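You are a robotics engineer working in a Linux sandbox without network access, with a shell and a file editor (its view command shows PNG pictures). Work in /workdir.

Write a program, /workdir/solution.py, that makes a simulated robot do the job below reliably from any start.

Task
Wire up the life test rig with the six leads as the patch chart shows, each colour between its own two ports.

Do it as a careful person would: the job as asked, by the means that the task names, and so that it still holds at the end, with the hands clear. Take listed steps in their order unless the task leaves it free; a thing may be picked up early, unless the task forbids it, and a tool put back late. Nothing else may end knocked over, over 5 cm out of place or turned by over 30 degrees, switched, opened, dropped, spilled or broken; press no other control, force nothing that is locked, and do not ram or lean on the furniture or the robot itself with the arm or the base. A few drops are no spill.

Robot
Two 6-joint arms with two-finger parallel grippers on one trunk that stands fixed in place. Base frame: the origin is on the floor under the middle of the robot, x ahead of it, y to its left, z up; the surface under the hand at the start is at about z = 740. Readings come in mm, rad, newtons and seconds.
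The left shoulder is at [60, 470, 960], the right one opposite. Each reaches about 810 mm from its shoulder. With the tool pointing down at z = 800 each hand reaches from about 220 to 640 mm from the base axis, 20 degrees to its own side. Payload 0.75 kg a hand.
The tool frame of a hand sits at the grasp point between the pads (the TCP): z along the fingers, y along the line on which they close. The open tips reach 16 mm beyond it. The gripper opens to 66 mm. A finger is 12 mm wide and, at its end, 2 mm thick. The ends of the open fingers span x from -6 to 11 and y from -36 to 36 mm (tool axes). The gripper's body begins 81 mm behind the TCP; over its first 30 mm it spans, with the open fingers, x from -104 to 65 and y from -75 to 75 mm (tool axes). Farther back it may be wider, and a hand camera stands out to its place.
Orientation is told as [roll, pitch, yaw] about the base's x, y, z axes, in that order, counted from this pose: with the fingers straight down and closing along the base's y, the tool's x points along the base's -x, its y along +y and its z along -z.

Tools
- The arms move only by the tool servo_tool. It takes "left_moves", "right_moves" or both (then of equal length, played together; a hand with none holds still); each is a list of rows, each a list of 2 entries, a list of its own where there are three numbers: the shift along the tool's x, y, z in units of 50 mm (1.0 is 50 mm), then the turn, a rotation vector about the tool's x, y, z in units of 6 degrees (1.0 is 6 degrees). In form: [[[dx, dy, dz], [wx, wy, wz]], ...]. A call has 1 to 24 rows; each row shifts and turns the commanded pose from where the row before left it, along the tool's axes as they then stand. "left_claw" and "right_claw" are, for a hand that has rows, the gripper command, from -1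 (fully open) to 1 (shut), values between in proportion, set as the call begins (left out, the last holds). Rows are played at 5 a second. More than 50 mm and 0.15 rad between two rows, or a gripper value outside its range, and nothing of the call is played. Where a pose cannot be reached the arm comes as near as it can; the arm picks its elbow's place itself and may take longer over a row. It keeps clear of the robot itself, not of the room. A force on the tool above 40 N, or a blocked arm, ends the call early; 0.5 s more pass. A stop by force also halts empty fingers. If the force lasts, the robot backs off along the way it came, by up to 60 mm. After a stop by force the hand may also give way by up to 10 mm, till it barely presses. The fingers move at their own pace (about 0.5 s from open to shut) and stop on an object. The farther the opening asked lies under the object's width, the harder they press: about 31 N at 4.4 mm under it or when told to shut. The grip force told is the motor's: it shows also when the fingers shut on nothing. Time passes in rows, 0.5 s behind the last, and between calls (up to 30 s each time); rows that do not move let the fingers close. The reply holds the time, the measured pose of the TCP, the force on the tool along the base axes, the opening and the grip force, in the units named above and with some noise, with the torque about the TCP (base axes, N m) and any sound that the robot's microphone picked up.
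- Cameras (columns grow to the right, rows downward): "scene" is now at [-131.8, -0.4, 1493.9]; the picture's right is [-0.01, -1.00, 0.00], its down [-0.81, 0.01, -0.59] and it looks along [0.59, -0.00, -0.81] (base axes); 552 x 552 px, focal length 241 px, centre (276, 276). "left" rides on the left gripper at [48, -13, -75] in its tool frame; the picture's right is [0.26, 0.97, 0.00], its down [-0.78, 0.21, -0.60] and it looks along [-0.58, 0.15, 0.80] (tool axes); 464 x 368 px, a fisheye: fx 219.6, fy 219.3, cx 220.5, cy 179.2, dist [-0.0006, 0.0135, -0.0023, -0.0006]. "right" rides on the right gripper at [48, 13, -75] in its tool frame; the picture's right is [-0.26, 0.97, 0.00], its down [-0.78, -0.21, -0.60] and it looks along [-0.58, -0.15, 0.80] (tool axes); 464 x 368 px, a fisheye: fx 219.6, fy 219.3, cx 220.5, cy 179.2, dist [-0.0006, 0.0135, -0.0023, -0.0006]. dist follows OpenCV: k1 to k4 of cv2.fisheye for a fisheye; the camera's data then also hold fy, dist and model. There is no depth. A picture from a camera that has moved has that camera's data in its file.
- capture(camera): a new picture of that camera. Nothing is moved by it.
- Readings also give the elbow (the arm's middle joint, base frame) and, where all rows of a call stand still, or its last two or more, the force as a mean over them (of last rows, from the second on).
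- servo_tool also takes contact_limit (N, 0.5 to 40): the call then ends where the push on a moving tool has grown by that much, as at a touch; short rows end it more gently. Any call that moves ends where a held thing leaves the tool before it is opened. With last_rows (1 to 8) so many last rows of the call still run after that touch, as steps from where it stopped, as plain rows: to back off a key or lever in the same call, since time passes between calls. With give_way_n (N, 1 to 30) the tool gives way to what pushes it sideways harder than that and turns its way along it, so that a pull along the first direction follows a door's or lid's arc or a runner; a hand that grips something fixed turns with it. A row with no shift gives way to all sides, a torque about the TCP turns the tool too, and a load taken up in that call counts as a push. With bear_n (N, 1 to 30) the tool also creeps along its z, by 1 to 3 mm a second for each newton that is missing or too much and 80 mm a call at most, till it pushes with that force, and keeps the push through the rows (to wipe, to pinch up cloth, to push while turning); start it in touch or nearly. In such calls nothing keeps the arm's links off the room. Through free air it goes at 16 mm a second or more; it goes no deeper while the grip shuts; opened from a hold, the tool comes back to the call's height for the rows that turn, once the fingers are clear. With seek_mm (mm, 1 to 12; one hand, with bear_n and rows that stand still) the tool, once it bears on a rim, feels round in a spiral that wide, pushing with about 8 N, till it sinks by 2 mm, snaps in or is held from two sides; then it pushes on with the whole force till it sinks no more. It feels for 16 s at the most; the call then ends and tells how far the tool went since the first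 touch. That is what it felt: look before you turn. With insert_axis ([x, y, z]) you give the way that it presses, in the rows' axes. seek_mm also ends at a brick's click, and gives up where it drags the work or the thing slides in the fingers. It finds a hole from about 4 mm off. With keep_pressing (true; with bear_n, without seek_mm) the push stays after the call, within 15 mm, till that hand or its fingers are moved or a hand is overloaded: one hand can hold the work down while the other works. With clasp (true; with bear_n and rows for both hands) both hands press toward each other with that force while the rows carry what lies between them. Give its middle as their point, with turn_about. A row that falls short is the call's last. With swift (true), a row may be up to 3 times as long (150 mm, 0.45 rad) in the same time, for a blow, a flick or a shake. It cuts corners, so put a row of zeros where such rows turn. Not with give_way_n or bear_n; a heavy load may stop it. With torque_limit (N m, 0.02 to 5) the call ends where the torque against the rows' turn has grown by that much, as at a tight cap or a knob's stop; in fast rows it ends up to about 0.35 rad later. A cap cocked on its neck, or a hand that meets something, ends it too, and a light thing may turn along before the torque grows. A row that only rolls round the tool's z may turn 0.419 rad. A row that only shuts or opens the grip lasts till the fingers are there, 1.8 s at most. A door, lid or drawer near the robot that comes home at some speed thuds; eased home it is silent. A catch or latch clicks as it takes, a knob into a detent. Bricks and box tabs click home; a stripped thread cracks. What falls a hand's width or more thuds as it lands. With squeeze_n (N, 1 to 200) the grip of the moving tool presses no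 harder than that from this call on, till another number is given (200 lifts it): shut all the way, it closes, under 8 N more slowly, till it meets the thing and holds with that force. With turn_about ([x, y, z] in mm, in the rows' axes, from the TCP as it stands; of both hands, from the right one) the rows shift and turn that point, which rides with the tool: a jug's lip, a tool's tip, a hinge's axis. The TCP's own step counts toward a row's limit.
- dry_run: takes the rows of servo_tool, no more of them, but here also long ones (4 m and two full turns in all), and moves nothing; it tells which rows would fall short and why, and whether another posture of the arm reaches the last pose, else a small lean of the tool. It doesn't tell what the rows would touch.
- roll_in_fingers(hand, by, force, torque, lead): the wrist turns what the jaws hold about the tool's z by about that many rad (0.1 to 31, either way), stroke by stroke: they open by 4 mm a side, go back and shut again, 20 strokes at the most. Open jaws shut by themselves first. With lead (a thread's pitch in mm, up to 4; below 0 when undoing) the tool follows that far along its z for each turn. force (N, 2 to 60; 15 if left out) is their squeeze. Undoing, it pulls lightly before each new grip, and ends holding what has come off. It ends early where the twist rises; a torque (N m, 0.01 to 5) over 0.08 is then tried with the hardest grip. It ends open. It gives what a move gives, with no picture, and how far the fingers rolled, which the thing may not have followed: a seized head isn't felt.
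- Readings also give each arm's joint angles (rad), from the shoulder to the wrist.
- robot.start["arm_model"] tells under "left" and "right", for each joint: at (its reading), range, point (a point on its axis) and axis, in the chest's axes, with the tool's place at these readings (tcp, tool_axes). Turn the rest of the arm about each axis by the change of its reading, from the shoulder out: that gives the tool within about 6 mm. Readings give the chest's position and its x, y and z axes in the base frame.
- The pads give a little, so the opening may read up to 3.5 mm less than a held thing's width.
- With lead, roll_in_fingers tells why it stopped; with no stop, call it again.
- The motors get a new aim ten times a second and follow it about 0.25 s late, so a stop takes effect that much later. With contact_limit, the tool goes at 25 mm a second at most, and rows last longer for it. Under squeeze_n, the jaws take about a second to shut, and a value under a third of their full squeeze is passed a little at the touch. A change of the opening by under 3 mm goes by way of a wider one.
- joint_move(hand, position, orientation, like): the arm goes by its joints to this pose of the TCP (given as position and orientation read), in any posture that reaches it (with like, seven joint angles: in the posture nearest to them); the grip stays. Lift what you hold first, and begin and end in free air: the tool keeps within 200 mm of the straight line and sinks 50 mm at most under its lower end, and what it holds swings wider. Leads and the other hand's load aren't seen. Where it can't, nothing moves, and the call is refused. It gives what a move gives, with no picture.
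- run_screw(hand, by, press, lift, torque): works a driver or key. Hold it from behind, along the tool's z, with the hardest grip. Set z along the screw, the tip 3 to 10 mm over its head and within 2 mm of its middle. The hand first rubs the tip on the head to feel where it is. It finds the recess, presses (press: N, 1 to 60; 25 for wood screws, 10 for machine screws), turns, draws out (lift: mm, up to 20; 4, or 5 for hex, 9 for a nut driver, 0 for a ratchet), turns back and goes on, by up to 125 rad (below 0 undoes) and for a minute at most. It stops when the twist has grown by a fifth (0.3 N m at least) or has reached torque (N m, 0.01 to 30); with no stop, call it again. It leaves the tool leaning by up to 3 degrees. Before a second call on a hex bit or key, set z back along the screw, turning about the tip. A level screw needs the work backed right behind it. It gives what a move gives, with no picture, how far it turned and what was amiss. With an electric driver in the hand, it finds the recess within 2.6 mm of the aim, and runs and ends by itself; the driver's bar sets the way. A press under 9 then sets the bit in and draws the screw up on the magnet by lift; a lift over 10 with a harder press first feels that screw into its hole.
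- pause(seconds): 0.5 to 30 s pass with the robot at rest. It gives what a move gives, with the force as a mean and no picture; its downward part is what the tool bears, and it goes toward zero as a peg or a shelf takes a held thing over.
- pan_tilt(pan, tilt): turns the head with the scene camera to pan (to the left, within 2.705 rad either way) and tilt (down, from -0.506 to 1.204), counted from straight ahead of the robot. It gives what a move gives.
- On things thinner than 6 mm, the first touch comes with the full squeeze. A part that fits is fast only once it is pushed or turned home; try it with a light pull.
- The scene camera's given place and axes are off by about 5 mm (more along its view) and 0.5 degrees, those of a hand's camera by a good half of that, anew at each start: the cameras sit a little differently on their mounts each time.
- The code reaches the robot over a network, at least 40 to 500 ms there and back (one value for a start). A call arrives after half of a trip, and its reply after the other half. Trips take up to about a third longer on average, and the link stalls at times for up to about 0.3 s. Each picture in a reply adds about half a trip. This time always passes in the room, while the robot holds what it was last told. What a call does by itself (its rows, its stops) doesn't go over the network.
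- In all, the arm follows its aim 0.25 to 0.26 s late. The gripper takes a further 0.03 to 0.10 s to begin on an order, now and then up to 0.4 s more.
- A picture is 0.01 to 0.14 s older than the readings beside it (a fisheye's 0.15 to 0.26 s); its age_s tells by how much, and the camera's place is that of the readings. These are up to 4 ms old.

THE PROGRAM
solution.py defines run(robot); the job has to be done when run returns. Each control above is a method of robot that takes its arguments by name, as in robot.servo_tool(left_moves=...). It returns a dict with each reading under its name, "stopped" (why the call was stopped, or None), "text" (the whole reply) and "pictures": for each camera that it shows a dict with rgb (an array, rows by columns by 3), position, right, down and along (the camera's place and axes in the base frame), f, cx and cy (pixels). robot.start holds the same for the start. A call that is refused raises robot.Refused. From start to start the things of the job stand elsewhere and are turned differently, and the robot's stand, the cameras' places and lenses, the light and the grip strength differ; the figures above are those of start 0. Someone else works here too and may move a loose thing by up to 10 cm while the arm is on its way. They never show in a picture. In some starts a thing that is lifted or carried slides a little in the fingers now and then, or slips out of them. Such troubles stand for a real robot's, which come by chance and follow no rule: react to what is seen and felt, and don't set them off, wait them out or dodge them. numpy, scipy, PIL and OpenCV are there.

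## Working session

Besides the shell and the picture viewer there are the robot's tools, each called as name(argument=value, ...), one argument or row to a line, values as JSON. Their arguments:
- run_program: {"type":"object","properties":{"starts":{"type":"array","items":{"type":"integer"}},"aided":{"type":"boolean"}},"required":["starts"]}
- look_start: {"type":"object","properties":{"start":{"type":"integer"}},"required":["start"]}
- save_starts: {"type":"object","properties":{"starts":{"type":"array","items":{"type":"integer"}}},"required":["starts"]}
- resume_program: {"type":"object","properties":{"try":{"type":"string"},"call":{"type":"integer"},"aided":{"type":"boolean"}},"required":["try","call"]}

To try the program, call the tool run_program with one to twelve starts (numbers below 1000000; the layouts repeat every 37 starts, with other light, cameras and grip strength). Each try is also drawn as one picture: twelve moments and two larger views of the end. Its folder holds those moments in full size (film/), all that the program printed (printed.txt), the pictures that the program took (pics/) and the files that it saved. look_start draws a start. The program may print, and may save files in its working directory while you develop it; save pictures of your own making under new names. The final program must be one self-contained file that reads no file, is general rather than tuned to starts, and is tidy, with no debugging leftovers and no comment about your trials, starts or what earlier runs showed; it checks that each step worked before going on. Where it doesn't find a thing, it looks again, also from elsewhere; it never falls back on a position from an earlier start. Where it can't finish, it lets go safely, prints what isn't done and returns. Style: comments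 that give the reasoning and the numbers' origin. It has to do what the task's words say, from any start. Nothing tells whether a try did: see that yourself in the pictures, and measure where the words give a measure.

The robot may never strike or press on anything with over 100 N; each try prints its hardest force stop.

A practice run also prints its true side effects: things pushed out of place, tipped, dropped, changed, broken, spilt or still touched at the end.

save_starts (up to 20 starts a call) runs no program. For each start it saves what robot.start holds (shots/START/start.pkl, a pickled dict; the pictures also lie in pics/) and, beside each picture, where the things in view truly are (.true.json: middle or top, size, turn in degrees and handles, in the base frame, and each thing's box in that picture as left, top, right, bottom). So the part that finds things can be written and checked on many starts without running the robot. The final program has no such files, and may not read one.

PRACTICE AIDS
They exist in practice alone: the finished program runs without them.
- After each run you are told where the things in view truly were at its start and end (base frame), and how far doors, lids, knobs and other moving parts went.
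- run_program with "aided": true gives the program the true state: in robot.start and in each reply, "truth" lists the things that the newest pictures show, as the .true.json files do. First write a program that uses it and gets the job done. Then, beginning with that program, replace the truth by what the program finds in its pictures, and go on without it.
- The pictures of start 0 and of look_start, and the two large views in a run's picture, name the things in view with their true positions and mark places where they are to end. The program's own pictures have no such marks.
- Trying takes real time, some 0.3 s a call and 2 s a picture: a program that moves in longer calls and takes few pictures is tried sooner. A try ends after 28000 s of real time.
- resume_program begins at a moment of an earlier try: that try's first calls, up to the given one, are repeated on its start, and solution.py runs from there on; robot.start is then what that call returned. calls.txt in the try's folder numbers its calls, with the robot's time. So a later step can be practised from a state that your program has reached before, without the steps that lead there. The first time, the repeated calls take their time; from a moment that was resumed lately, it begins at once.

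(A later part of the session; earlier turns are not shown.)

```bash
cd /workdir && cat src/j_insert.py
```

```text
# ---------------------------------------------------------------------------
# Plugging in. A port takes the pin from about 1.5 mm off, and a joint that is
# asked for a small step sticks and then slips by more than that. So turn and
# elbow are set above the panel, and the shoulder alone brings the pin down.
# ---------------------------------------------------------------------------
SHOULDER = np.eye(6)[1]
ABOVE = 12.0  # height of the pin for looking and lining up; the arm's height scatters by 3 mm
BESIDE = 11.0  # from a port's middle to the plain panel: its ring has a radius of 7 mm
# How far the shoulder's aim lies above that of a descent, for it to stand and to rise.
STANDING, RISING = 0.018, 0.04


class PinGuess:
    """How far the pin may truly be from where it seems, ahead of the camera and to its left. The camera sees
    the panel at 23 degrees, so that a pixel is 1.3 mm ahead and 0.5 mm across. Each miss narrows that down."""

    def __init__(self, ray):
        self.axes, self.offsets = rot_z(bearing(ray)), level_grid((0, 0), (6, 4), 0, 0.25)
        self.odds = (1 + np.sum((self.offsets[..., :2] / [2.4, 1.6]) ** 2, -1)) ** -3

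    def best(self):
        # The port's mouth and the scatter of a descent together spread a try over about 1 mm.
        return self.axes @ self.offsets.reshape(-1, 3)[ndimage.gaussian_filter(self.odds, 4, mode="constant").argmax()]

    def missed(self, seeming):
        """Take in that the pin stood on the panel when it seemed to be this far from the port."""
        apart = norm((seeming @ self.axes + self.offsets)[..., :2], axis=-1)
        self.odds *= 1 - 0.85 * np.exp(-(apart / 1.4) ** 4)


class Insertion:
    """The way of a held plug into a socket. `goal` is the socket's place as this arm's readings count."""

    def __init__(self, cell, arm, socket, grip):
        self.cell, self.arm, self.socket, self.grip, self.goal = cell, arm, socket, grip, socket.place
        self.posture = self.choose_posture()
        self.lead = LEAD[1].copy()  # aim less reading: after a stroke, and for the shoulder after a descent
        # While the shoulder goes down, the elbow slips inward and the turn follows the roll of the forearm.
        self.drift = rot_z(bearing(self.goal - arm.shoulder)) @ [-0.9, 0.6 + 0.5 * np.sign(self.posture[3]), 0]
        self.eye = None  # the camera's place in the latest picture
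        self.idle = LEAD[1].copy()  # aim less reading at which the lowered pin would just not press
        self.snaps = cell.link.snaps

    def choose_posture(self):
        posture = upright_posture(self.cell.bench, self.arm, self.socket, self.grip)
        if posture is None or not LEAN - 0.4 < self.grip.lean < LEAN + 0.14:
            raise Trouble("the plug sits askew in the fingers")
        return posture

    def tip(self, q=None):
        return self.arm.point(self.grip.tip, q)

    def depth(self):
        return (self.goal - self.tip())[2]

    def snapped(self):
        return self.cell.link.snaps > self.snaps

    def swung(self, q, height):
        """These joint angles with the shoulder turned so that the pin is this high above the panel."""
        tip = self.tip(q)
        return q + SHOULDER * (tip[2] - self.goal[2] - height) / norm((tip - self.arm.shoulder)[:2])

    def over(self, place, height):
        """Joint angles with the plug upright over a place on the panel."""
        return self.swung(self.arm.bring(self.posture, self.grip.tip, place, self.grip.upright, -UP, (1, 1, 1, 0.3, 1, 1)), height)

    def beside(self):
        """The places on the panel to either side of the port, as far as the hand has room there."""
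        across = BESIDE * self.arm.pose(self.posture)[1][:, 1]
        places = [self.goal + across * self.arm.sign, self.goal - across * self.arm.sign]
        rooms = [min(self.cell.bench.clearance(self.arm, *self.arm.pose(self.over(place, 0)), 14), 6) for place in places]
        return [place for room, place in sorted(zip(rooms, places), key=lambda pair: -pair[0]) if room > 0 or room == max(rooms)]

    def play(self, way, **options):
        stopped = self.arm.play(way, **options)
        if self.arm.reading("opening") < 8:
            raise Trouble("the plug slipped out of the fingers")
        return stopped

    def approach(self, via=()):
        self.cell.travel(self.arm, self.over(self.beside()[0], ABOVE + 3), via=via)
        self.lead[1] = self.idle[1] = np.clip(self.arm.lead[1, 1], -0.016, 0.0)
        self.snaps = self.cell.link.snaps
        self.sight()
        self.measure((5, 1.5), 0.3, 20)
        self.straighten()

    def sight(self):
        """Take a picture and place the port by the print round it. The plug is in the same picture, so that the
        arm's own errors drop out."""
        tag(self.socket.colour, self.grip)
        view, box = self.arm.look(), self.socket.box
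        for boxes, shift, turn in ((self.cell.bench.boxes, 2, 0.015), ([box], 3, 0.03), (self.cell.bench.boxes, 4, 0.04)):
            true, found = locate(view, boxes, shift, turn, box) or (None, [])
            if sum(match[0] is box for match in found) >= 2:
                break
        else:
            # With most of the print hidden, a few clear marks near the port will do.
            found = [match for match in match_marks(view, [box], 14) if match[3] > 0.75]
            true = found and view.moved(view_change(view, found, 2, 0.012))
            note("  few marks", len(found))
        goal = view.position + view.axes @ true.axes.T @ (self.socket.place - true.position) if true else None
        if goal is None or norm(goal - self.socket.place) > 9:
            note("  unseen", goal)
            self.cell.jolted = True
            raise Trouble("the panel is not where it was")
        self.goal, self.eye = goal, view.position
        self.grip.take(view, *self.arm.pose())

    def measure(self, *freedom):  # DEV
        contrast = self.grip.measure(*freedom)  # DEV
        note("sight goal", self.goal - self.socket.place, "tip", self.grip.tip, self.grip.lean - LEAN, contrast, "off", self.off(self.tip()))  # DEV

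    def off(self, p):  # DEV
        return (p - self.goal) @ rot_z(bearing(self.arm.pose()[1][:, 2]))  # DEV

    def straighten(self):
        """Set the plug upright if it has turned out to lean by more than the port forgives."""
        if norm(self.arm.pose()[1] @ self.grip.upright + UP) > 0.09:
            note("  straighten")
            self.posture = self.choose_posture()
            self.arm.move(self.swung(self.arm.q, ABOVE + 3), self.over(self.tip() * [1, 1, 0] + self.goal[2] * UP, ABOVE + 3), step=10)
            self.sight()

    def feel(self):
        """Set the pin on the panel beside the port. A picture tells the direction to its tip but hardly the
        distance; now the tip is where that line meets the panel. Gives False if it stands on something else."""
        grip = self.grip
        for place in self.beside():
            self.line_up(place, 2.5)
            self.lower(5)
            if self.depth() > 2.5:
                self.lower(4)
            self.sight()
            self.measure((3, 1), 0.15, 20)
            farther = norm(self.tip() - self.eye) * self.depth() / (self.tip() - self.eye)[2]
            note("FEEL", farther)
            # A cable under the pin makes it seem 10 mm farther.
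            if -13 < farther < 6:
                grip.tip += farther * unit(grip.tip - grip.view.position)
                self.measure((1, 0.6), 0.12, 0)
                grip.tip += (grip.tip - grip.view.position) * self.depth() / (self.tip() - self.eye)[2]
                self.straighten()
                return True
        return False

    def line_up(self, target, tolerance=0.7):
        """Set turn and elbow so that the shoulder will swing the pin on to a place on the panel.

        A stroke that is run again ends within about 0.7 mm of the same place, so it is repeated
        with its end corrected by a part of what it missed.
        """
        arm, back, target = self.arm, np.array([-0.014, 0, -0.026, 0, 0, 0]), target - self.drift
        for k in range(7):
            miss = self.tip(self.swung(arm.q, 0)) - target
            note("  miss", self.off(miss + self.goal)[:2], -self.depth())
            if norm(miss[:2]) < tolerance + 0.15 * k and self.depth() < -3:
                return
            want = self.swung(arm.bring(arm.q, self.grip.tip, target), ABOVE - 2)
            if k:
                self.lead[[0, 2]] = np.clip(self.lead + 0.65 * (want - arm.q), LEAD[1] - 0.02, LEAD[1] + 0.02)[[0, 2]]
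            aim = np.r_[(want + self.lead)[:3] - STANDING * SHOULDER[:3], arm.aim[3:]]
            first = aim + SHOULDER * np.interp(want[1] - arm.q[1], (-0.006, -0.003, 0.008, 0.012), (STANDING - RISING, 0, 0, STANDING))
            # The pin leaves the panel before it moves along it.
            lift = [arm.aim + SHOULDER * (first - arm.aim)] if self.depth() > -3 else []
            if self.play(lift + [first + back] * 2 + [aim + back * t for t in (0.55, 0.3, 0.1, 0)]):
                self.cell.jolted = True
                raise Trouble("the hand met something")
        if norm((self.tip(self.swung(arm.q, 0)) - target)[:2]) > 4:
            raise Trouble("something holds the hand off the port")

    def lower(self, force):
        """Bring the pin down by the shoulder alone, till it presses with about this force. If it comes to rest
        above the panel, friction may hold back more than was thought; that is borne out if it then goes on."""
        arm, lead, steps = self.arm, self.idle[1], (0.45, 0.65, 0.8, 0.9, 1)
        self.idle = np.where(SHOULDER, lead, arm.aim - arm.q)
        for _ in range(3):
            before = self.depth()
            goal = arm.pushing(self.swung(arm.q, min(-before, 0)), self.grip.tip, -force * UP)[1] + lead
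            self.play([arm.aim + SHOULDER * (goal - arm.aim[1]) * t for t in steps])
            note("  entry", self.off(self.tip()), lead * 1000)
            if self.depth() < before + 0.7:
                break
            self.idle[1] = lead
            if self.depth() > -0.8:
                break
            lead, steps = min((arm.aim - arm.q)[1], lead + 0.012, 0.02), (0.7, 1)

    def push(self, drift):
        """Push, harder step by step, till the plug snaps in (at about 9 N) or sinks no more.

        A plug pivots in the fingers, and jams in the port once it leans. So the hand is held over the port:
        where it entered, but for the share `drift` of its offset, which is put down to the plug's lean.
        """
        arm, trim, force = self.arm, 0.0, 6.0
        forward = unit(arm.pose()[1][:, 2] * [1, 1, 0])
        entry = (self.tip() - self.goal) @ forward
        for _ in range(8):
            before, q, snapped = self.depth(), arm.q, self.snapped()
            # Till the port has caught the pin, steering would only slide it over the panel.
            if before > 1.5:
                miss = entry * np.interp(before, (3, 7), (1, 1 - drift)) - (self.tip() - self.goal) @ forward
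                trim = np.clip(trim + 0.6 * miss, -2.5, 2.5)
                q = arm.bring(q, self.grip.tip, self.tip() - 3 * UP + (miss + trim) * forward, self.grip.upright, -UP, np.ones(6))
            aim = arm.pushing(q, self.grip.tip, -force * UP) + self.idle - [0, 0, 0.004, 0, 0, 0]
            stopped = self.play(list(np.linspace(arm.aim, aim, 3)[1:]))
            note("  push", force, self.off(self.tip()), stopped or "")
            if snapped or stopped or not -2 < self.depth() < PIN + 4:
                return
            if self.snapped():
                force = max(force + 2, 11)
            # The rim's funnel may still guide a pin that has sunk into it; the plain panel does not.
            elif self.depth() < before + 0.8 and force >= (6 if self.depth() < 0.4 else 12 if self.depth() < 3 else 15):
                return
            else:
                force = min(force + 3, 15)

    def ease(self):
        """Stop pressing, and hold the plug so lightly for a moment that the port sets it straight."""
        self.play([self.arm.rest()] * 2)
        try:
            self.play([self.arm.aim] * 4, opening=0, squeeze_n=1.5)
        finally:
            self.arm.play([self.arm.aim] * 2, opening=0, squeeze_n=200)
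        note("  eased", self.off(self.tip()))

    def pull(self):
        """Draw the pin straight out. Gives False if the plug holds against a light pull."""
        arm = self.arm
        self.play([arm.rest()] * 2)
        # An aim 26 mm above the soft arm pulls with 10 to 15 N.
        for _ in range(3):
            if self.depth() > -4:
                above = np.r_[self.tip()[:2], self.goal[2] + ABOVE]
                arm.move(arm.bring(arm.q, self.grip.tip, above, self.grip.upright, -UP, np.ones(6)), step=6)
                note("  pull", self.off(self.tip()))
        return self.depth() < 8

    def sweep(self):
        """Wipe cables off the port with the pin: to either side, then away from the arm. Each stroke
        passes 5 mm beside the hole, and ends where the plug's body clears what it has pushed."""
        arm, outward = self.arm, unit((self.goal - self.arm.shoulder) * [1, 1, 0])
        for turn in (np.pi / 2, -np.pi / 2, 0):
            way, beside = rot_z(turn) @ outward, -5 * (outward if turn else np.cross(UP, outward))
            self.line_up(self.goal + beside - 6 * way, 1.5)
            self.lower(2)
            if self.depth() < 2:
                stroke = [arm.bring(arm.q, self.grip.tip, self.tip() + length * way) for length in range(4, 27, 4)]
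                self.play([arm.aim + q - arm.q for q in stroke if self.cell.bench.clearance(arm, *arm.pose(q), 12) > 0] or [arm.aim])
                note("  swept", self.off(self.tip()))
            arm.move(self.swung(arm.q, ABOVE))

    def standing(self):
        """How far the plug's body stands above the panel, given that its pin is in the port."""
        self.sight()
        self.measure((5, 1), 0.09, 20)
        ray = self.tip() - self.eye
        return PIN + self.eye[2] + ray[2] * norm((self.goal - self.eye)[:2]) / norm(ray[:2]) - self.goal[2]

    def peck(self, guess):
        """Try the likeliest place for the port. Gives how deep the pin went."""
        self.line_up(self.goal - guess.best())
        self.lower(3)
        entry = self.tip() - self.goal
        self.push(0.4)
        for _ in range(2):
            if not self.snapped() and 5 < self.depth() < PIN + 4:
                self.ease()
                self.push(0.0)
        note("PECK", 0, self.snapped(), self.depth(), "seen", entry @ guess.axes, guess.best() @ guess.axes, 0)
        if -2 < self.depth() < 3:
            guess.missed(entry)
        return self.depth()

    def run(self):
        guess, sweeps, trust = PinGuess(self.tip() - self.eye), 0, 0
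        for _ in range(8):
            if not trust and not self.feel():
                depth = -np.inf
            else:
                depth, trust = self.peck(guess), (trust or 3) - 1
            if self.snapped():
                return self.release()
            if -2 < depth < 3:
                continue
            # Neither on the panel nor home: the plug has shifted in the fingers, or a cable is in the way.
            if not self.pull():
                standing = self.standing()
                note("FAST", standing)
                if standing < 2.5:
                    return self.release()
                self.ease()
                self.pull()
                break
            if not -2 < depth < 7.5:
                if sweeps == 2 or depth > PIN + 4:
                    break
                self.sweep()
                sweeps += 1
            trust = 0
            self.sight()
            self.measure((5, 1), 0.3, 29)
            self.straighten()
        self.arm.move(self.swung(self.arm.q, ABOVE))
        raise Trouble("the plug does not go in")

    def release(self):
        """Let go of the seated plug. The fingers leave along themselves, so that they slide out from under the cable."""
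        arm = self.arm
        self.socket.filled, self.cell.held = True, None
        arm.play([arm.rest()] * 2, opening=22)
        tcp, axes = arm.pose()
        arm.move(arm.bring(arm.q, np.zeros(3), tcp - 40 * axes[:, 2] + 15 * UP), step=15)
```

```bash
cd /workdir && cat src/k_job.py
```

```text
# ---------------------------------------------------------------------------
# The job. A lead is lifted whole by one plug, so that it comes free of the
# others, and let down where its second plug will be easy to take. Its rear
# port is served first and each box by the arm on its side: then no hand has to
# reach under or over a cable that is already in.
# ---------------------------------------------------------------------------
CABLE = 400.0
LEAD_LENGTH = 480.0  # from the middle of one plug to the tip of the other
STRAIGHT = 150.0  # so much cable is laid straight behind a plug, which it would turn otherwise
TETHER = 270.0  # how far from a seated plug its twin is carried or laid, so that the cable stays slack
WIDTH = 490.0  # so far to either side of the rig's middle the leads lie; other people's things lie beyond
# Heights of a shaking hand, row by row: down, a rest, and up as fast as swift rows go (150 mm each).
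JERK = (40, -80, -190, -300, -300, -300, -160, -20, 120, 170)
TILTS = np.radians([10, -10, 25, -25, 37, -37])  # for grasps that only carry a plug


class Job:
    def __init__(self, cell):
        self.cell, self.bench, self.arms = cell, cell.bench, cell.arms
        self.ground = None  # the bench as the head camera last saw it
        self.shunned = []  # places at which a plug could not be taken
        self.tried = []  # places at which the present lead has been laid
        self.middle = np.mean([box.pose[1] for box in self.bench.boxes])

    def sockets(self, colour, filled):
        return [s for s in self.bench.sockets if s.colour == colour and s.filled == filled]

    def room(self, places):
        return np.min([box.distance(places) for box in self.bench.boxes], axis=0)

    def shunning(self, places, more=()):
        return sum(norm(places - place, axis=-1) < 25 for place in [*self.shunned, *more])

    def whole(self, view):
        """All of the bench that the arms reach, in a picture of the head camera."""
        return Ground(view, (450, 30), (260, 600), self.bench.solids)

    def floor(self):
        """A grid of the places on the bench where leads may be put."""
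        near, far = self.cell.front + 40, self.bench.chart[0] - 40
        return level_grid(((near + far) / 2, self.middle), ((far - near) / 2, WIDTH - 70), TABLE + THICK / 2, 20.0)

    def on_floor(self, values, places):
        """Values given on that grid, at any places; beyond it they rise by 10 for each mm."""
        cells = (self.floor()[0, 0, :2] - places[..., :2]) / 20
        within = np.clip(cells, 0, np.subtract(values.shape, 1))
        return ndimage.map_coordinates(values, np.moveaxis(within, -1, 0), order=1) + 200 * norm(cells - within, axis=-1)

    # ---- which port, by which arm ----

    def course(self, colour):
        """The lead's empty sockets in the order in which they are served, each with its arm: the one on
        the side of the lead's rear box (of the narrower, if it has two), wherever that reaches."""
        front, *rear = sorted(self.bench.boxes, key=lambda box: box.pose[0])
        home = min((s.box for s in self.bench.sockets if s.colour == colour), key=lambda box: (box is front, box.size[1]))
        arms = self.arms if home.pose[1] == max(box.pose[1] for box in rear) else self.arms[::-1]
        course = []
        for socket in sorted(self.sockets(colour, False), key=lambda s: (s.box is front, norm(s.place - arms[0].shoulder))):
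            able = [arm for arm in arms if upright_posture(self.bench, arm, socket) is not None]
            if not able:
                raise Trouble("no arm reaches the port")
            course.append((socket, able[0]))
        return course

    def order(self):
        """The leads from the middle of the rear row outward, so that each hand works away from its finished cables."""
        rear = sorted(self.bench.boxes, key=lambda box: box.pose[0])[1:]
        middle = np.mean([box.pose[1] for box in rear])
        ends = {}
        for socket in self.bench.sockets:
            ends.setdefault(socket.colour, []).extend([socket.place[1] - middle] * (socket.box in rear))
        return sorted(ends, key=lambda colour: (len(ends[colour]) < 2, sum(ends[colour]) > 0, abs(sum(ends[colour]))))

    # ---- finding a plug ----

    def credit(self, plug):
        """How surely a match is a plug. A lone plug scores over 0.8 from close by and one in a heap over 0.6,
        but other people's parts score up to 0.7."""
        return plug.score - 0.2 * (abs(plug.place[1] - self.middle) > WIDTH) - (self.room(plug.place) < 0)

    def inspect(self, colour, place, arms):
        """The plugs of a colour round a place, as a hand sees them from close by, and that ground."""
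        for pitch, arm in itertools.product((10, -5, -20, -35), arms):
            q = self.cell.vantage(arm, place, 215, (pitch,), (0, 30, -30))
            if q is not None:
                self.cell.travel(arm, q, opening=66)
                tag("inspect")
                ground = Ground(arm.look(), place, (85, 85), self.bench.solids + [Fingers(arm)])
                plugs = ground.plugs(colour)
                note("inspect", arm.side, place, [(p.place[:2], p.angle, p.score) for p in plugs])
                return [plug for plug in plugs if self.credit(plug) > 0.6], ground
        return [], None

    def search(self, colour, hint):
        """Give the plugs of a colour, one close look after another."""
        if hint and not self.cell.jolted:
            yield self.inspect(colour, *hint)
        self.ground = self.whole(self.cell.overview())
        candidates, tried = [plug for plug in self.ground.plugs(colour) if self.credit(plug) > 0], []
        note("scene", colour, [(p.place[:2], p.angle, p.score) for p in candidates[:5]])
        for candidate in sorted(candidates, key=lambda plug: 0.05 * self.shunning(plug.place) - self.credit(plug)):
            near = all(norm(candidate.place - s.place) < CABLE for s in self.sockets(colour, True))
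            if near and len(tried) < 4 and all(norm(candidate.place - place) > 50 for place in tried):
                tried.append(candidate.place)
                yield self.inspect(colour, candidate.place, sorted(self.arms, key=lambda arm: norm(arm.shoulder - candidate.place)))

    # ---- planning ----

    def givers(self, plug):
        """The grasps in which a plug can be lifted at all, with a cost for leaning and for having little to spare."""
        pose = [plug.place], [plug.angle]
        for skews in ((0,), (0.35, -0.35), (0.7, -0.7)):
            grasps = [Grasp(*way) for way in itertools.product(self.arms, (0, np.pi), TILTS, skews)]
            grasps = [grasp for grasp in grasps if grasp.possible(self.bench, *pose, SPARE / 3, 0)[0]]
            if grasps:
                break
        return {grasp: 40 * abs(grasp.tilt) + 250 * (not grasp.possible(self.bench, *pose)[0]) for grasp in grasps}

    def poses(self):
        """All ways for a plug to lie on the bench: a grid of places and angles."""
        grid, angles = self.floor(), np.arange(-np.pi, np.pi, np.pi / 12)
        return np.repeat(grid[:, :, None], len(angles), 2), np.broadcast_to(angles, (*grid.shape[:2], len(angles)))

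    def chances(self, grasps, places, turns, wanted, caution=1.5):
        """How likely one of these grasps will take a plug that is meant to lie so, for the `wanted` ones. When
        a plug is let go, the cable shifts it by some 6 mm and turns it by a third of a radian."""
        fits, wanted = np.zeros(turns.shape, bool), ndimage.maximum_filter(wanted, (3, 3, 7), mode=("nearest", "nearest", "wrap"))
        for grasp in grasps:
            untried = wanted & ~fits
            fits[untried] = grasp.possible(self.bench, places[untried], turns[untried], SPARE / 2, 4)
        return ndimage.gaussian_filter(fits * 1.0, np.multiply((0.45, 0.45, 1.2), caution), mode=("nearest", "nearest", "wrap"))

    def staging(self, plug, givers, taker):
        """Where to lay a plug so that the taker can bring it to a port, or at least can lift it if it could not
        so far. Gives the cost, the grasp for carrying it there and the plug as it is to lie (infinite, None, None if there is no way)."""
        best = np.inf, None, None
        if not givers:
            return best
        places, turns = self.poses()
        tips = places + (BODY / 2 + PIN) * heading(turns)
        room = np.minimum(self.room(places), self.room(tips))
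        free = (room > 18) & (tips[..., 0] > self.cell.front + 25)
        free &= np.any([norm(places - arm.shoulder, axis=-1) < 750 for arm in {grasp.arm for grasp in givers}], axis=0)
        cost = (2 * np.maximum(55 - room, 0) + 0.1 * norm(places - plug.place, axis=-1)
                + 900 * self.ground.clutter(places, 20, plug.colour) + 300 * self.shunning(places, self.tried))
        # A cable that is plugged in turns its other plug about half way back to pointing away from the port.
        anchors, aims = self.sockets(plug.colour, True), turns
        for anchor in anchors:
            apart, astray = norm(places - anchor.place, axis=-1), wrap(turns - bearing(places - anchor.place))
            free &= apart < CABLE - 60
            cost += 400 * astray ** 2 + 4 * np.maximum(apart - TETHER - 20, 0)
            aims = turns + np.clip(astray, -0.6, 0.6)
        chances = self.chances([Grasp(taker)], places, turns, free)
        if all(grasp.arm is not taker for grasp in givers):
            lifts = [Grasp(taker, turn, tilt) for tilt in TILTS for turn in (0, np.pi)]
            chances = np.maximum(chances, 0.65 * self.chances(lifts, places, turns, free, 1))
        free &= chances > 0.05
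        places, turns, cost = places[free], aims[free], (cost + 700 * (1 - chances))[free]
        trails = {arm: self.trails(plug.colour, arm, plug.place, places, turns)[0] for arm in {grasp.arm for grasp in givers} if not anchors}
        for grasp, awkward in givers.items():
            q, reached = grasp.arm.joints_for(*grasp.closed().pose(places, turns))
            if anchors:
                # Spinning the wrist twists the cable.
                total = cost + 6 * (q[:, 5] - (grasp.arm.q if self.cell.held else grasp.joints(plug, 0))[5]) ** 2
            else:
                total = cost + trails[grasp.arm]
            total = np.where(reached, total + awkward, np.inf)
            worth = np.argsort(total)[:min(600, np.sum(total < best[0]))]
            fits = worth[grasp.closed().possible(self.bench, places[worth], turns[worth], room=8)]
            if len(fits):
                best = total[fits[0]], grasp, Plug(plug.colour, places[fits[0]], turns[fits[0]], 1.0)
        note("staging", best[0])
        return best

    def landing_costs(self, colour, arm, start):
        """For each place of the floor, how bad it is for letting down the second plug of a lead that hangs over `start`."""
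        places = self.floor()
        reach = norm((places - arm.shoulder)[..., :2], axis=-1)
        # It swings and lands up to 4 cm off, and on its way it must not catch on a box.
        passing = np.min([self.room(start + (places - start) * t) for t in np.linspace(0.2, 1, 9)], axis=0)
        return (0.15 * np.maximum(75 - self.room(places), 0) ** 2 + 4 * np.maximum(self.cell.front + 75 - places[..., 0], 0)
                + 900 * self.ground.clutter(places, 25, colour) + 2 * np.maximum(-passing, 0) + 5 * np.maximum(reach - 610, 0))

    def landing_for_port(self, colour, arm, start, socket, taker):
        """Where the second plug is best left while the first goes into a socket, for the taker to fetch it."""
        places, turns = self.poses()
        out = (places[:, :, 0] - socket.place) * [1, 1, 0]
        outward = np.abs(wrap(turns - bearing(out)[..., None])) <= np.pi / 24
        cost = 700 * (1 - (self.chances([Grasp(taker)], places, turns, outward) * outward).max(-1))
        # From the hand over the port, the cable reaches 280 mm along the bench.
        cost += 9 * np.maximum(norm(out, axis=-1) - 280, 0) + 1.5 * np.maximum(250 - norm(out, axis=-1), 0)
        # The cable is to run neither under the hand nor over another box.
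        back = bearing(-arm.pose(upright_posture(self.bench, arm, socket))[1][:, 2])
        cost += 200 * np.maximum(0.9 - np.abs(wrap(bearing(out) - back)), 0)
        for t in (0.4, 0.6, 0.8):
            cost += 25 * sum(box.distance(socket.place + t * out) < 0 for box in self.bench.boxes if box is not socket.box)
        # It touches down a little farther out, and is drawn straight from there.
        costs, touches = self.landing_costs(colour, arm, start), places[:, :, 0] + 45 * unit(out)
        best = np.unravel_index((cost + (costs + self.on_floor(costs, touches)) / 2).argmin(), cost.shape)
        return places[best][0], touches[best]

    def trails(self, colour, arm, start, places, turns):
        """For plugs that are to lie so, the cost of the best way to lay out the cable, and where the second plug
        then lands. All of the cable is laid out, since slack curls into loops; it may bend once."""
        bends, short = np.array(list(itertools.product(np.arange(-1.6, 1.61, 0.2), (0, 40, 80)))).T
        bend = (places - STRAIGHT * heading(turns))[:, None]
        ends = bend - (LEAD_LENGTH + 10 - STRAIGHT - short)[:, None] * heading(turns[:, None] + bends)
        cost = self.on_floor(self.landing_costs(colour, arm, start), ends) + 50 * bends ** 2 + 0.03 * short ** 2
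        floor = self.floor()
        under = 50 * np.clip(1 - self.room(floor) / 15, 0, 4) + 150 * self.ground.clutter(floor, 12, colour)
        for points in [bend + t * (places[:, None] - bend) for t in (0.3, 0.6)] + [bend + t * (ends - bend) for t in np.arange(0, 1, 0.2)]:
            # A cable may lie nearer to the bench's edge than a plug.
            cost += self.on_floor(under, points + np.clip(floor[-1, 0, 0] - points[..., :1], 0, 25) * [1, 0, 0])
        return cost.min(1), ends[np.arange(len(ends)), cost.argmin(1)]

    def plan(self, plugs, ground, taker):
        """Choose a plug and a grasp. Gives them with the plug as it is to be laid first, or with None to go straight on."""
        options = []
        for plug in plugs:
            beside = plug.place + corners((-12, -4, 4), (-13, -9, 0, 9, 13), (0,)) @ rot_z(plug.angle).T
            cost = 3 * (1 - self.credit(plug)) + 5 * ground.clutter(beside, 2, plug.colour).mean() + 0.8 * self.shunning(plug.place)
            direct = Grasp(taker).possible(self.bench, [plug.place], [plug.angle], SPARE / 2, 4)[0]
            # If it cannot be laid for the taker, the other arm may lay it better for itself first.
            options += [(cost, plug, None)] * bool(direct) + [(cost + (1.5 if arm is taker else 6), plug, arm) for arm in self.arms]
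        least, best = np.inf, None
        for _, plug, arm in sorted(options, key=lambda option: option[0]):
            # Beyond a cost of 1000 the cable would not come to lie on free ground.
            if least < 1000 or best and self.tried and arm not in (None, taker):
< truncated lines 229-242 >
...gle)[0])[2] < 10.5:
            # The farther the arm reaches, the softer it is and the deeper it has to aim.
            arm.move(grasp.joints(plug, -2 - norm((plug.place - arm.shoulder)[:2]) / 120), step=5)
        arm.play([arm.rest()])
        miss = arm.pose()[0] - grasp.pose(plug.place, plug.angle)[0]
        note("touch", miss @ rot_z(plug.angle))
        return miss[2]

    @staticmethod
    def neighbours(ground, plug):
        """How far from a plug's left and right side the next plug begins, and whether anything at all lies within the jaws."""
        across, gaps, crowded = np.arange(8, 28.0), [], False
        for side in (1, -1):
            beside = plug.place + corners((-14, -8, -2, 4), side * across, (0,)) @ rot_z(plug.angle).T
            taken = ground.clutter(beside, 0.8).reshape(4, -1)
            # What is 7 mm wide is no cable.
            wide = np.lib.stride_tricks.sliding_window_view(np.sort(taken, axis=0)[-2] > 0.5, 7).all(1)
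            gaps.append(across[wide.argmax()] - THICK / 2 if wide.any() else np.inf)
            crowded |= taken[:, 2:7].max() > 0.5
        return np.array(gaps), crowded

    def reach_down(self, grasp, plug, earlier):
        """Set the fingertips down on either side of a plug, each in the middle of the room that it has there;
        where a finger hides that room, the gaps seen `earlier` count. Gives the plug as last seen, the
        fingertips' height, and whether something else lies between them."""
        arm, doubted = grasp.arm, self.shunning(plug.place) > 1
        # The fingers come down to about 1.7 mm sideways, and a narrow gap may take several tries.
        dithers = [0, 1.5, -1.5, 0.5]
        for _ in range(6):
            self.cell.travel(arm, grasp.joints(plug, HOVER), opening=grasp.jaws)
            tag("hover")
            ground = Ground(arm.look(), plug.place, (22, 22), self.bench.solids + [Fingers(arm)])
            seen = [match for match in ground.plugs(plug.colour) if match.score > 0.52]
            note("hover", [(((p.place - plug.place) @ rot_z(plug.angle))[:2], wrap(p.angle - plug.angle), p.score) for p in seen])
            # Glare can hide a plug from so close; if it was found here twice, the fingers will tell.
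            if not seen and not doubted:
                raise Trouble("the plug is gone")
            before, plug = plug, min(seen or [plug], key=lambda other: norm(other.place - plug.place))
            if not grasp.possible(self.bench, [plug.place], [plug.angle], 0, -3)[0]:
                raise Trouble("the plug lies otherwise than it seemed")
            if norm(plug.place - before.place) > 12 or abs(wrap(plug.angle - before.angle)) > 0.25:
                earlier = np.inf
                continue
            gaps, crowded = self.neighbours(ground, plug)
            left, right = np.clip(np.where(np.isinf(gaps), earlier, gaps) / 2 - 0.7, 0.3, (JAWS - THICK) / 2)
            note("gaps", gaps, earlier, crowded)
            aim = plug.shifted(0, (left - right) / 2 + dithers.pop(0))
            height = self.touch_down(grasp, aim, grasp.jaws if grasp.skew else THICK + left + right)
            # The bench's height is known to 3 mm; a cable is 4 mm thick, and another plug 13.
            if height < 8.5:
                return plug, height, crowded
            arm.move(grasp.joints(aim, HOVER), step=15)
            if not dithers:
                break
        raise Trouble("the fingers do not get down beside the plug")

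    def pick(self, grasp, plug, ground):
        """Take a plug that was seen on this ground. Gives the grip, or None if it will do for carrying only."""
        arm = grasp.arm
        self.shunned.append(plug.place)
        plug, height, crowded = self.reach_down(grasp, plug, self.neighbours(ground, plug)[0])
        arm.play([arm.aim], opening=0)
        # The pads give by 1 mm on a plug. On its edge it is 4 mm wider, and so it is with a cable beside
        # it; that is left lying if the fingers close higher up.
        wide = arm.reading("opening") >= 14
        if wide and crowded:
            arm.play([arm.aim], opening=grasp.jaws)
            arm.move(grasp.joints(plug, 14), step=15)
            arm.move(grasp.joints(plug, height + 5), step=5)
            arm.play([arm.aim], opening=0)
        width, grip = arm.reading("opening"), grasp.grip(plug, *arm.pose(), wide)
        if not 10 < width < 18.5:
            arm.play([arm.aim], opening=grasp.jaws)
            arm.move(grasp.joints(plug, HOVER), step=15)
            raise Trouble(f"the fingers closed to {width} mm, not on a plug")
        self.shunned.pop()
        self.cell.held = grasp.closed()
        if not grasp.for_plugging or height > 5 or wide and crowded:
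            return None
        self.cell.travel(arm, grasp.joints(plug, HOVER))
        tag("grip", grip)
        first = grip.tip.copy()  # DEV
        grip.take(arm.look(), *arm.pose())
        grip.on_edge = arm.reading("opening") >= 14
        contrast = grip.measure((5, 3.5), 0.45, 14)
        note("grip", first, grip.tip, grip.lean - LEAN, contrast, width)
        return grip

    def hang(self, place, goal):
        """Hold the lead up so that its second plug hangs 6 cm over a place. The cable keeps some of every bend
        and twist, so the tail points down as far as it can without a turn on the way to the joint angles `goal`.
        Gives the bench as the head camera then sees it."""
        grasp = self.cell.held
        arm, out = grasp.arm, unit((place - grasp.arm.shoulder) * [1, 1, 0])
        *angles, astray = np.array(list(itertools.product(bearing(out) + np.arange(-1.5, 1.6, 0.3), np.pi - np.arange(0.5, 1.6, 0.2),
                                                          np.arange(-3, 3.1, 0.25), (-120, -80, -40, 0, 40, 80)))).T
        axes = Rotation.from_euler("ZYZ", np.transpose(angles)).as_matrix()
        tail = -axes @ grasp.axes[0]
        level, rise = tail * [1, 1, 0], 1 + tail[:, 2:]
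        # The stiff cable bows out from the tail, the wider and the longer the more that points up.
        tcp = place * [1, 1, 0] + astray[:, None] * out - 35 * rise * unit(level) - 15 * level + (TABLE + LEAD_LENGTH + 55 - 45 * rise) * UP
        q, reached = arm.joints_for(tcp, axes, SPARE / 2)
        reached &= (norm((tcp - HAND * axes[..., 2] - arm.shoulder)[:, :2], axis=1) > 130) & (q[:, 4] > 0.5)
        twist = np.arccos(np.clip(axes[..., 1] @ arm.pose(goal)[1][:, 1], -1, 1))
        cost = np.arccos(np.clip(-tail[:, 2], -1, 1)) ** 2 + 3 * twist ** 2 + 0.15 * np.sum((q - goal) ** 2, 1) + (astray / 25) ** 2
        if not reached.any():
            raise Trouble("the lead cannot be lifted here")
        best = np.where(reached, cost, np.inf).argmin()
        note("hang", q[best], "tail", tail[best], "twist", twist[best], astray[best])
        self.cell.travel(arm, q[best])
        tag("hang")
        return self.whole(self.cell.head_picture())

    def burdened(self, colour, before, after):
        """Whether another lead has come along with the hanging one, from one picture to the next."""
        below = np.linspace(TABLE * UP, (TABLE + 250) * UP, 8) + self.cell.held.arm.pose()[0] * [1, 1, 0]
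        near = norm(after.grid[:, :, None] - after.view.on_level(after.view.pixels(below), TABLE), axis=-1).min(-1) < 130
        # The hand itself is black.
        others = {s.colour for s in self.bench.sockets if not s.filled} - {colour, "black"}
        new = [after.evidence[other] - 1.5 * cv2.dilate(before.evidence[other], np.ones((7, 7))) for other in others]
        area = max([np.sum(near & (image > 0.3)) for image in new], default=0) * after.step ** 2
        note("RIDER" if area > 400 else "rider", area)
        # A lead covers 2500 mm^2 or more of the picture; moving shadows and glints make up to 250.
        return area > 400

    def shake(self, goal):
        """Leads that lay woven wind round each other when one is lifted. Over an open place, let them sink on
        to the bench and jerk the held one up: each jerk strips the other some way down. Gives the last picture."""
        arm, floor = self.cell.held.arm, self.floor()
        room = np.min([self.room(floor), floor[..., 0] - self.cell.front, WIDTH + 50 - np.abs(floor[..., 1] - self.middle)], axis=0)
        cost = 0.3 * np.abs(norm((floor - arm.shoulder)[..., :2], axis=-1) - 380) - np.minimum(room, 170)
        self.hang(floor.reshape(-1, 3)[cost.argmin()], goal)
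        tcp = arm.pose()[0]
        way = [arm.passing(arm.q, tcp + height * UP) for height in JERK]
        way = [arm.aim + q - arm.q for q in way if q is not None]
        if way and self.cell.room(arm, way, 16) > 20:
            arm.play(way * 6 + way[-1:] * 3, swift=True)
        tag("shaken")
        return self.whole(self.cell.head_picture())

    def paying_out(self, colour, start, landing, end, goal):
        """Lift the whole lead where it lies and carry it over a landing place. Gives the way on to above
        `end`, along which the second plug touches down and the cable is laid out."""
        way, last = unit((end - landing) * [1, 1, 0]), norm((end - landing)[:2])
        before = self.hang(start, goal)
        for left in reversed(range(6)):
            after = self.hang(landing - 25 * way, goal)
            if not left or not self.burdened(colour, before, after):
                break
            before = self.shake(goal)
        tcp = self.cell.held.arm.pose()[0]
        bow, taut = (tcp - landing + 25 * way) * [1, 1, 0], tcp[2] - TABLE - 70
        lengths = np.linspace(25, last, 4)[:, None]
        heights = np.minimum(np.sqrt(np.maximum(taut ** 2 - lengths ** 2, 0)) - 25, LEAD_LENGTH + 80 - lengths)
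        return list(landing + lengths * way + bow * (1 - lengths / last) + UP * np.maximum(heights, CRUISE - TABLE))

    def overhead(self, anchor, end, beyond=0.0):
        """Places on an arch over the lead's seated plug. Carried along it, the cable is lifted clear and
        cannot catch on the other plugs. By going `beyond` the end, its slack falls away from the arm."""
        arm = self.cell.held.arm
        aside = np.cross(UP, unit((end - anchor.place) * [1, 1, 0]))
        places = np.linspace(arm.pose()[0], end + beyond * aside * np.sign(aside @ (end - arm.shoulder)), 6)[1:] * [1, 1, 0]
        if self.room(places).min() > 20:
            return []
        heights = np.sqrt(np.maximum(TETHER ** 2 - norm((places - anchor.place)[:, :2], axis=1) ** 2, 0))
        return list(places + UP * np.maximum(anchor.place[2] + BODY + heights, CRUISE)[:, None])

    def lay(self, laid):
        grasp = self.cell.held
        arm, anchors, start = grasp.arm, self.sockets(laid.colour, True), grasp.arm.pose()[0]
        self.tried.append(laid.place)
        if anchors:
            via = self.overhead(anchors[0], laid.place)[:-1]
        else:
            landing = self.trails(laid.colour, arm, start, laid.place[None], np.array([laid.angle]))[1][0]
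            note("land at", landing)
            via = self.paying_out(laid.colour, start, landing, laid.shifted(-STRAIGHT, 0).place, grasp.joints(laid, HOVER))
        # Coming in along the pin draws the cable straight, so that it does not turn the plug afterwards.
        behind = laid.shifted(-45, 0)
        first = behind if grasp.possible(self.bench, [behind.place], [behind.angle], room=12)[0] else laid
        self.cell.travel(arm, grasp.joints(first, HOVER), via=via)
        self.touch_down(grasp, laid)
        arm.play([arm.aim], opening=JAWS)
        self.cell.held = None
        arm.move(grasp.joints(laid, HOVER), step=15)
        tag("laid")  # DEV
        self.cell.link.capture("scene")  # DEV

    def lay_ready(self, colour, taker):
        """Lay the held plug where the taker can grip it afresh. Gives where to look for it."""
        grasp = self.cell.held
        laid = self.staging(Plug(colour, grasp.arm.pose()[0], 0.0, 1.0), {grasp: 0}, taker)[2]
        if not laid:
            raise Trouble("no room to lay the plug")
        note("lay", laid.place[:2], laid.angle)
        self.lay(laid)
        return laid.place, [taker, grasp.arm]

    def let_go(self, colour):
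        """Free the hand after trouble. Gives where to look for the plug, if it was laid down in good order."""
        for _ in range(2):
            if self.cell.held and self.cell.held.arm.reading("opening") > 8:
                try:
                    return self.lay_ready(colour, self.cell.held.arm)
                except Trouble as trouble:
                    note("TROUBLE laying", trouble)
        if self.cell.held:
            arm, self.cell.held = self.cell.held.arm, None
            arm.play([arm.rest()], opening=JAWS)
        return None

    # ---- the whole ----

    def advance(self, colour, hint):
        """Plug in one plug of a lead, or lay it ready. Gives where to look next, if that is known."""
        for plugs, ground in self.search(colour, hint):
            (socket, taker), *later = self.course(colour)
            plan = self.plan(plugs, ground, taker)
            if plan:
                break
        else:
            raise Trouble("no plug to be had")
        plug, grasp, laid = plan
        note("plan", str(socket), grasp.arm.side, plug.place[:2], plug.angle, grasp.tilt, grasp.skew, laid and (laid.place[:2], laid.angle, taker.side))
        grip = self.pick(grasp, plug, ground)
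        if laid:
            self.lay(laid)
            return laid.place, [taker, grasp.arm]
        if not grip:
            return self.lay_ready(colour, taker)
        insertion = Insertion(self.cell, taker, socket, grip)
        note("insert", insertion.posture)
        if later:
            place, landing = self.landing_for_port(colour, taker, plug.place, socket, later[0][1])
            note("land at", landing, place)
            via, hint = self.paying_out(colour, plug.place, landing, socket.place, insertion.posture), (place, [later[0][1], taker])
        else:
            via, hint = self.overhead(self.sockets(colour, True)[0], socket.place, 55), None
        insertion.approach(via)
        insertion.run()
        return hint

    def wire(self, colour):
        hint, troubles = None, 0
        self.shunned, self.tried = [], []
        for _ in range(12):
            if not self.sockets(colour, False) or troubles > 4:
                return
            note("==", colour)
            try:
                hint = self.advance(colour, hint)
            except Trouble as trouble:
                note("TROUBLE", trouble)
                troubles += 1
                hint = self.let_go(colour)

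    def work(self):
        """Wire all leads. One that gives trouble waits till the others are out of its way."""
        for _ in range(3):
            for colour in self.order():
                self.wire(colour)
            with contextlib.suppress(Trouble):
                self.cell.overview()
                if all(socket.filled for socket in self.bench.sockets):
                    return
```

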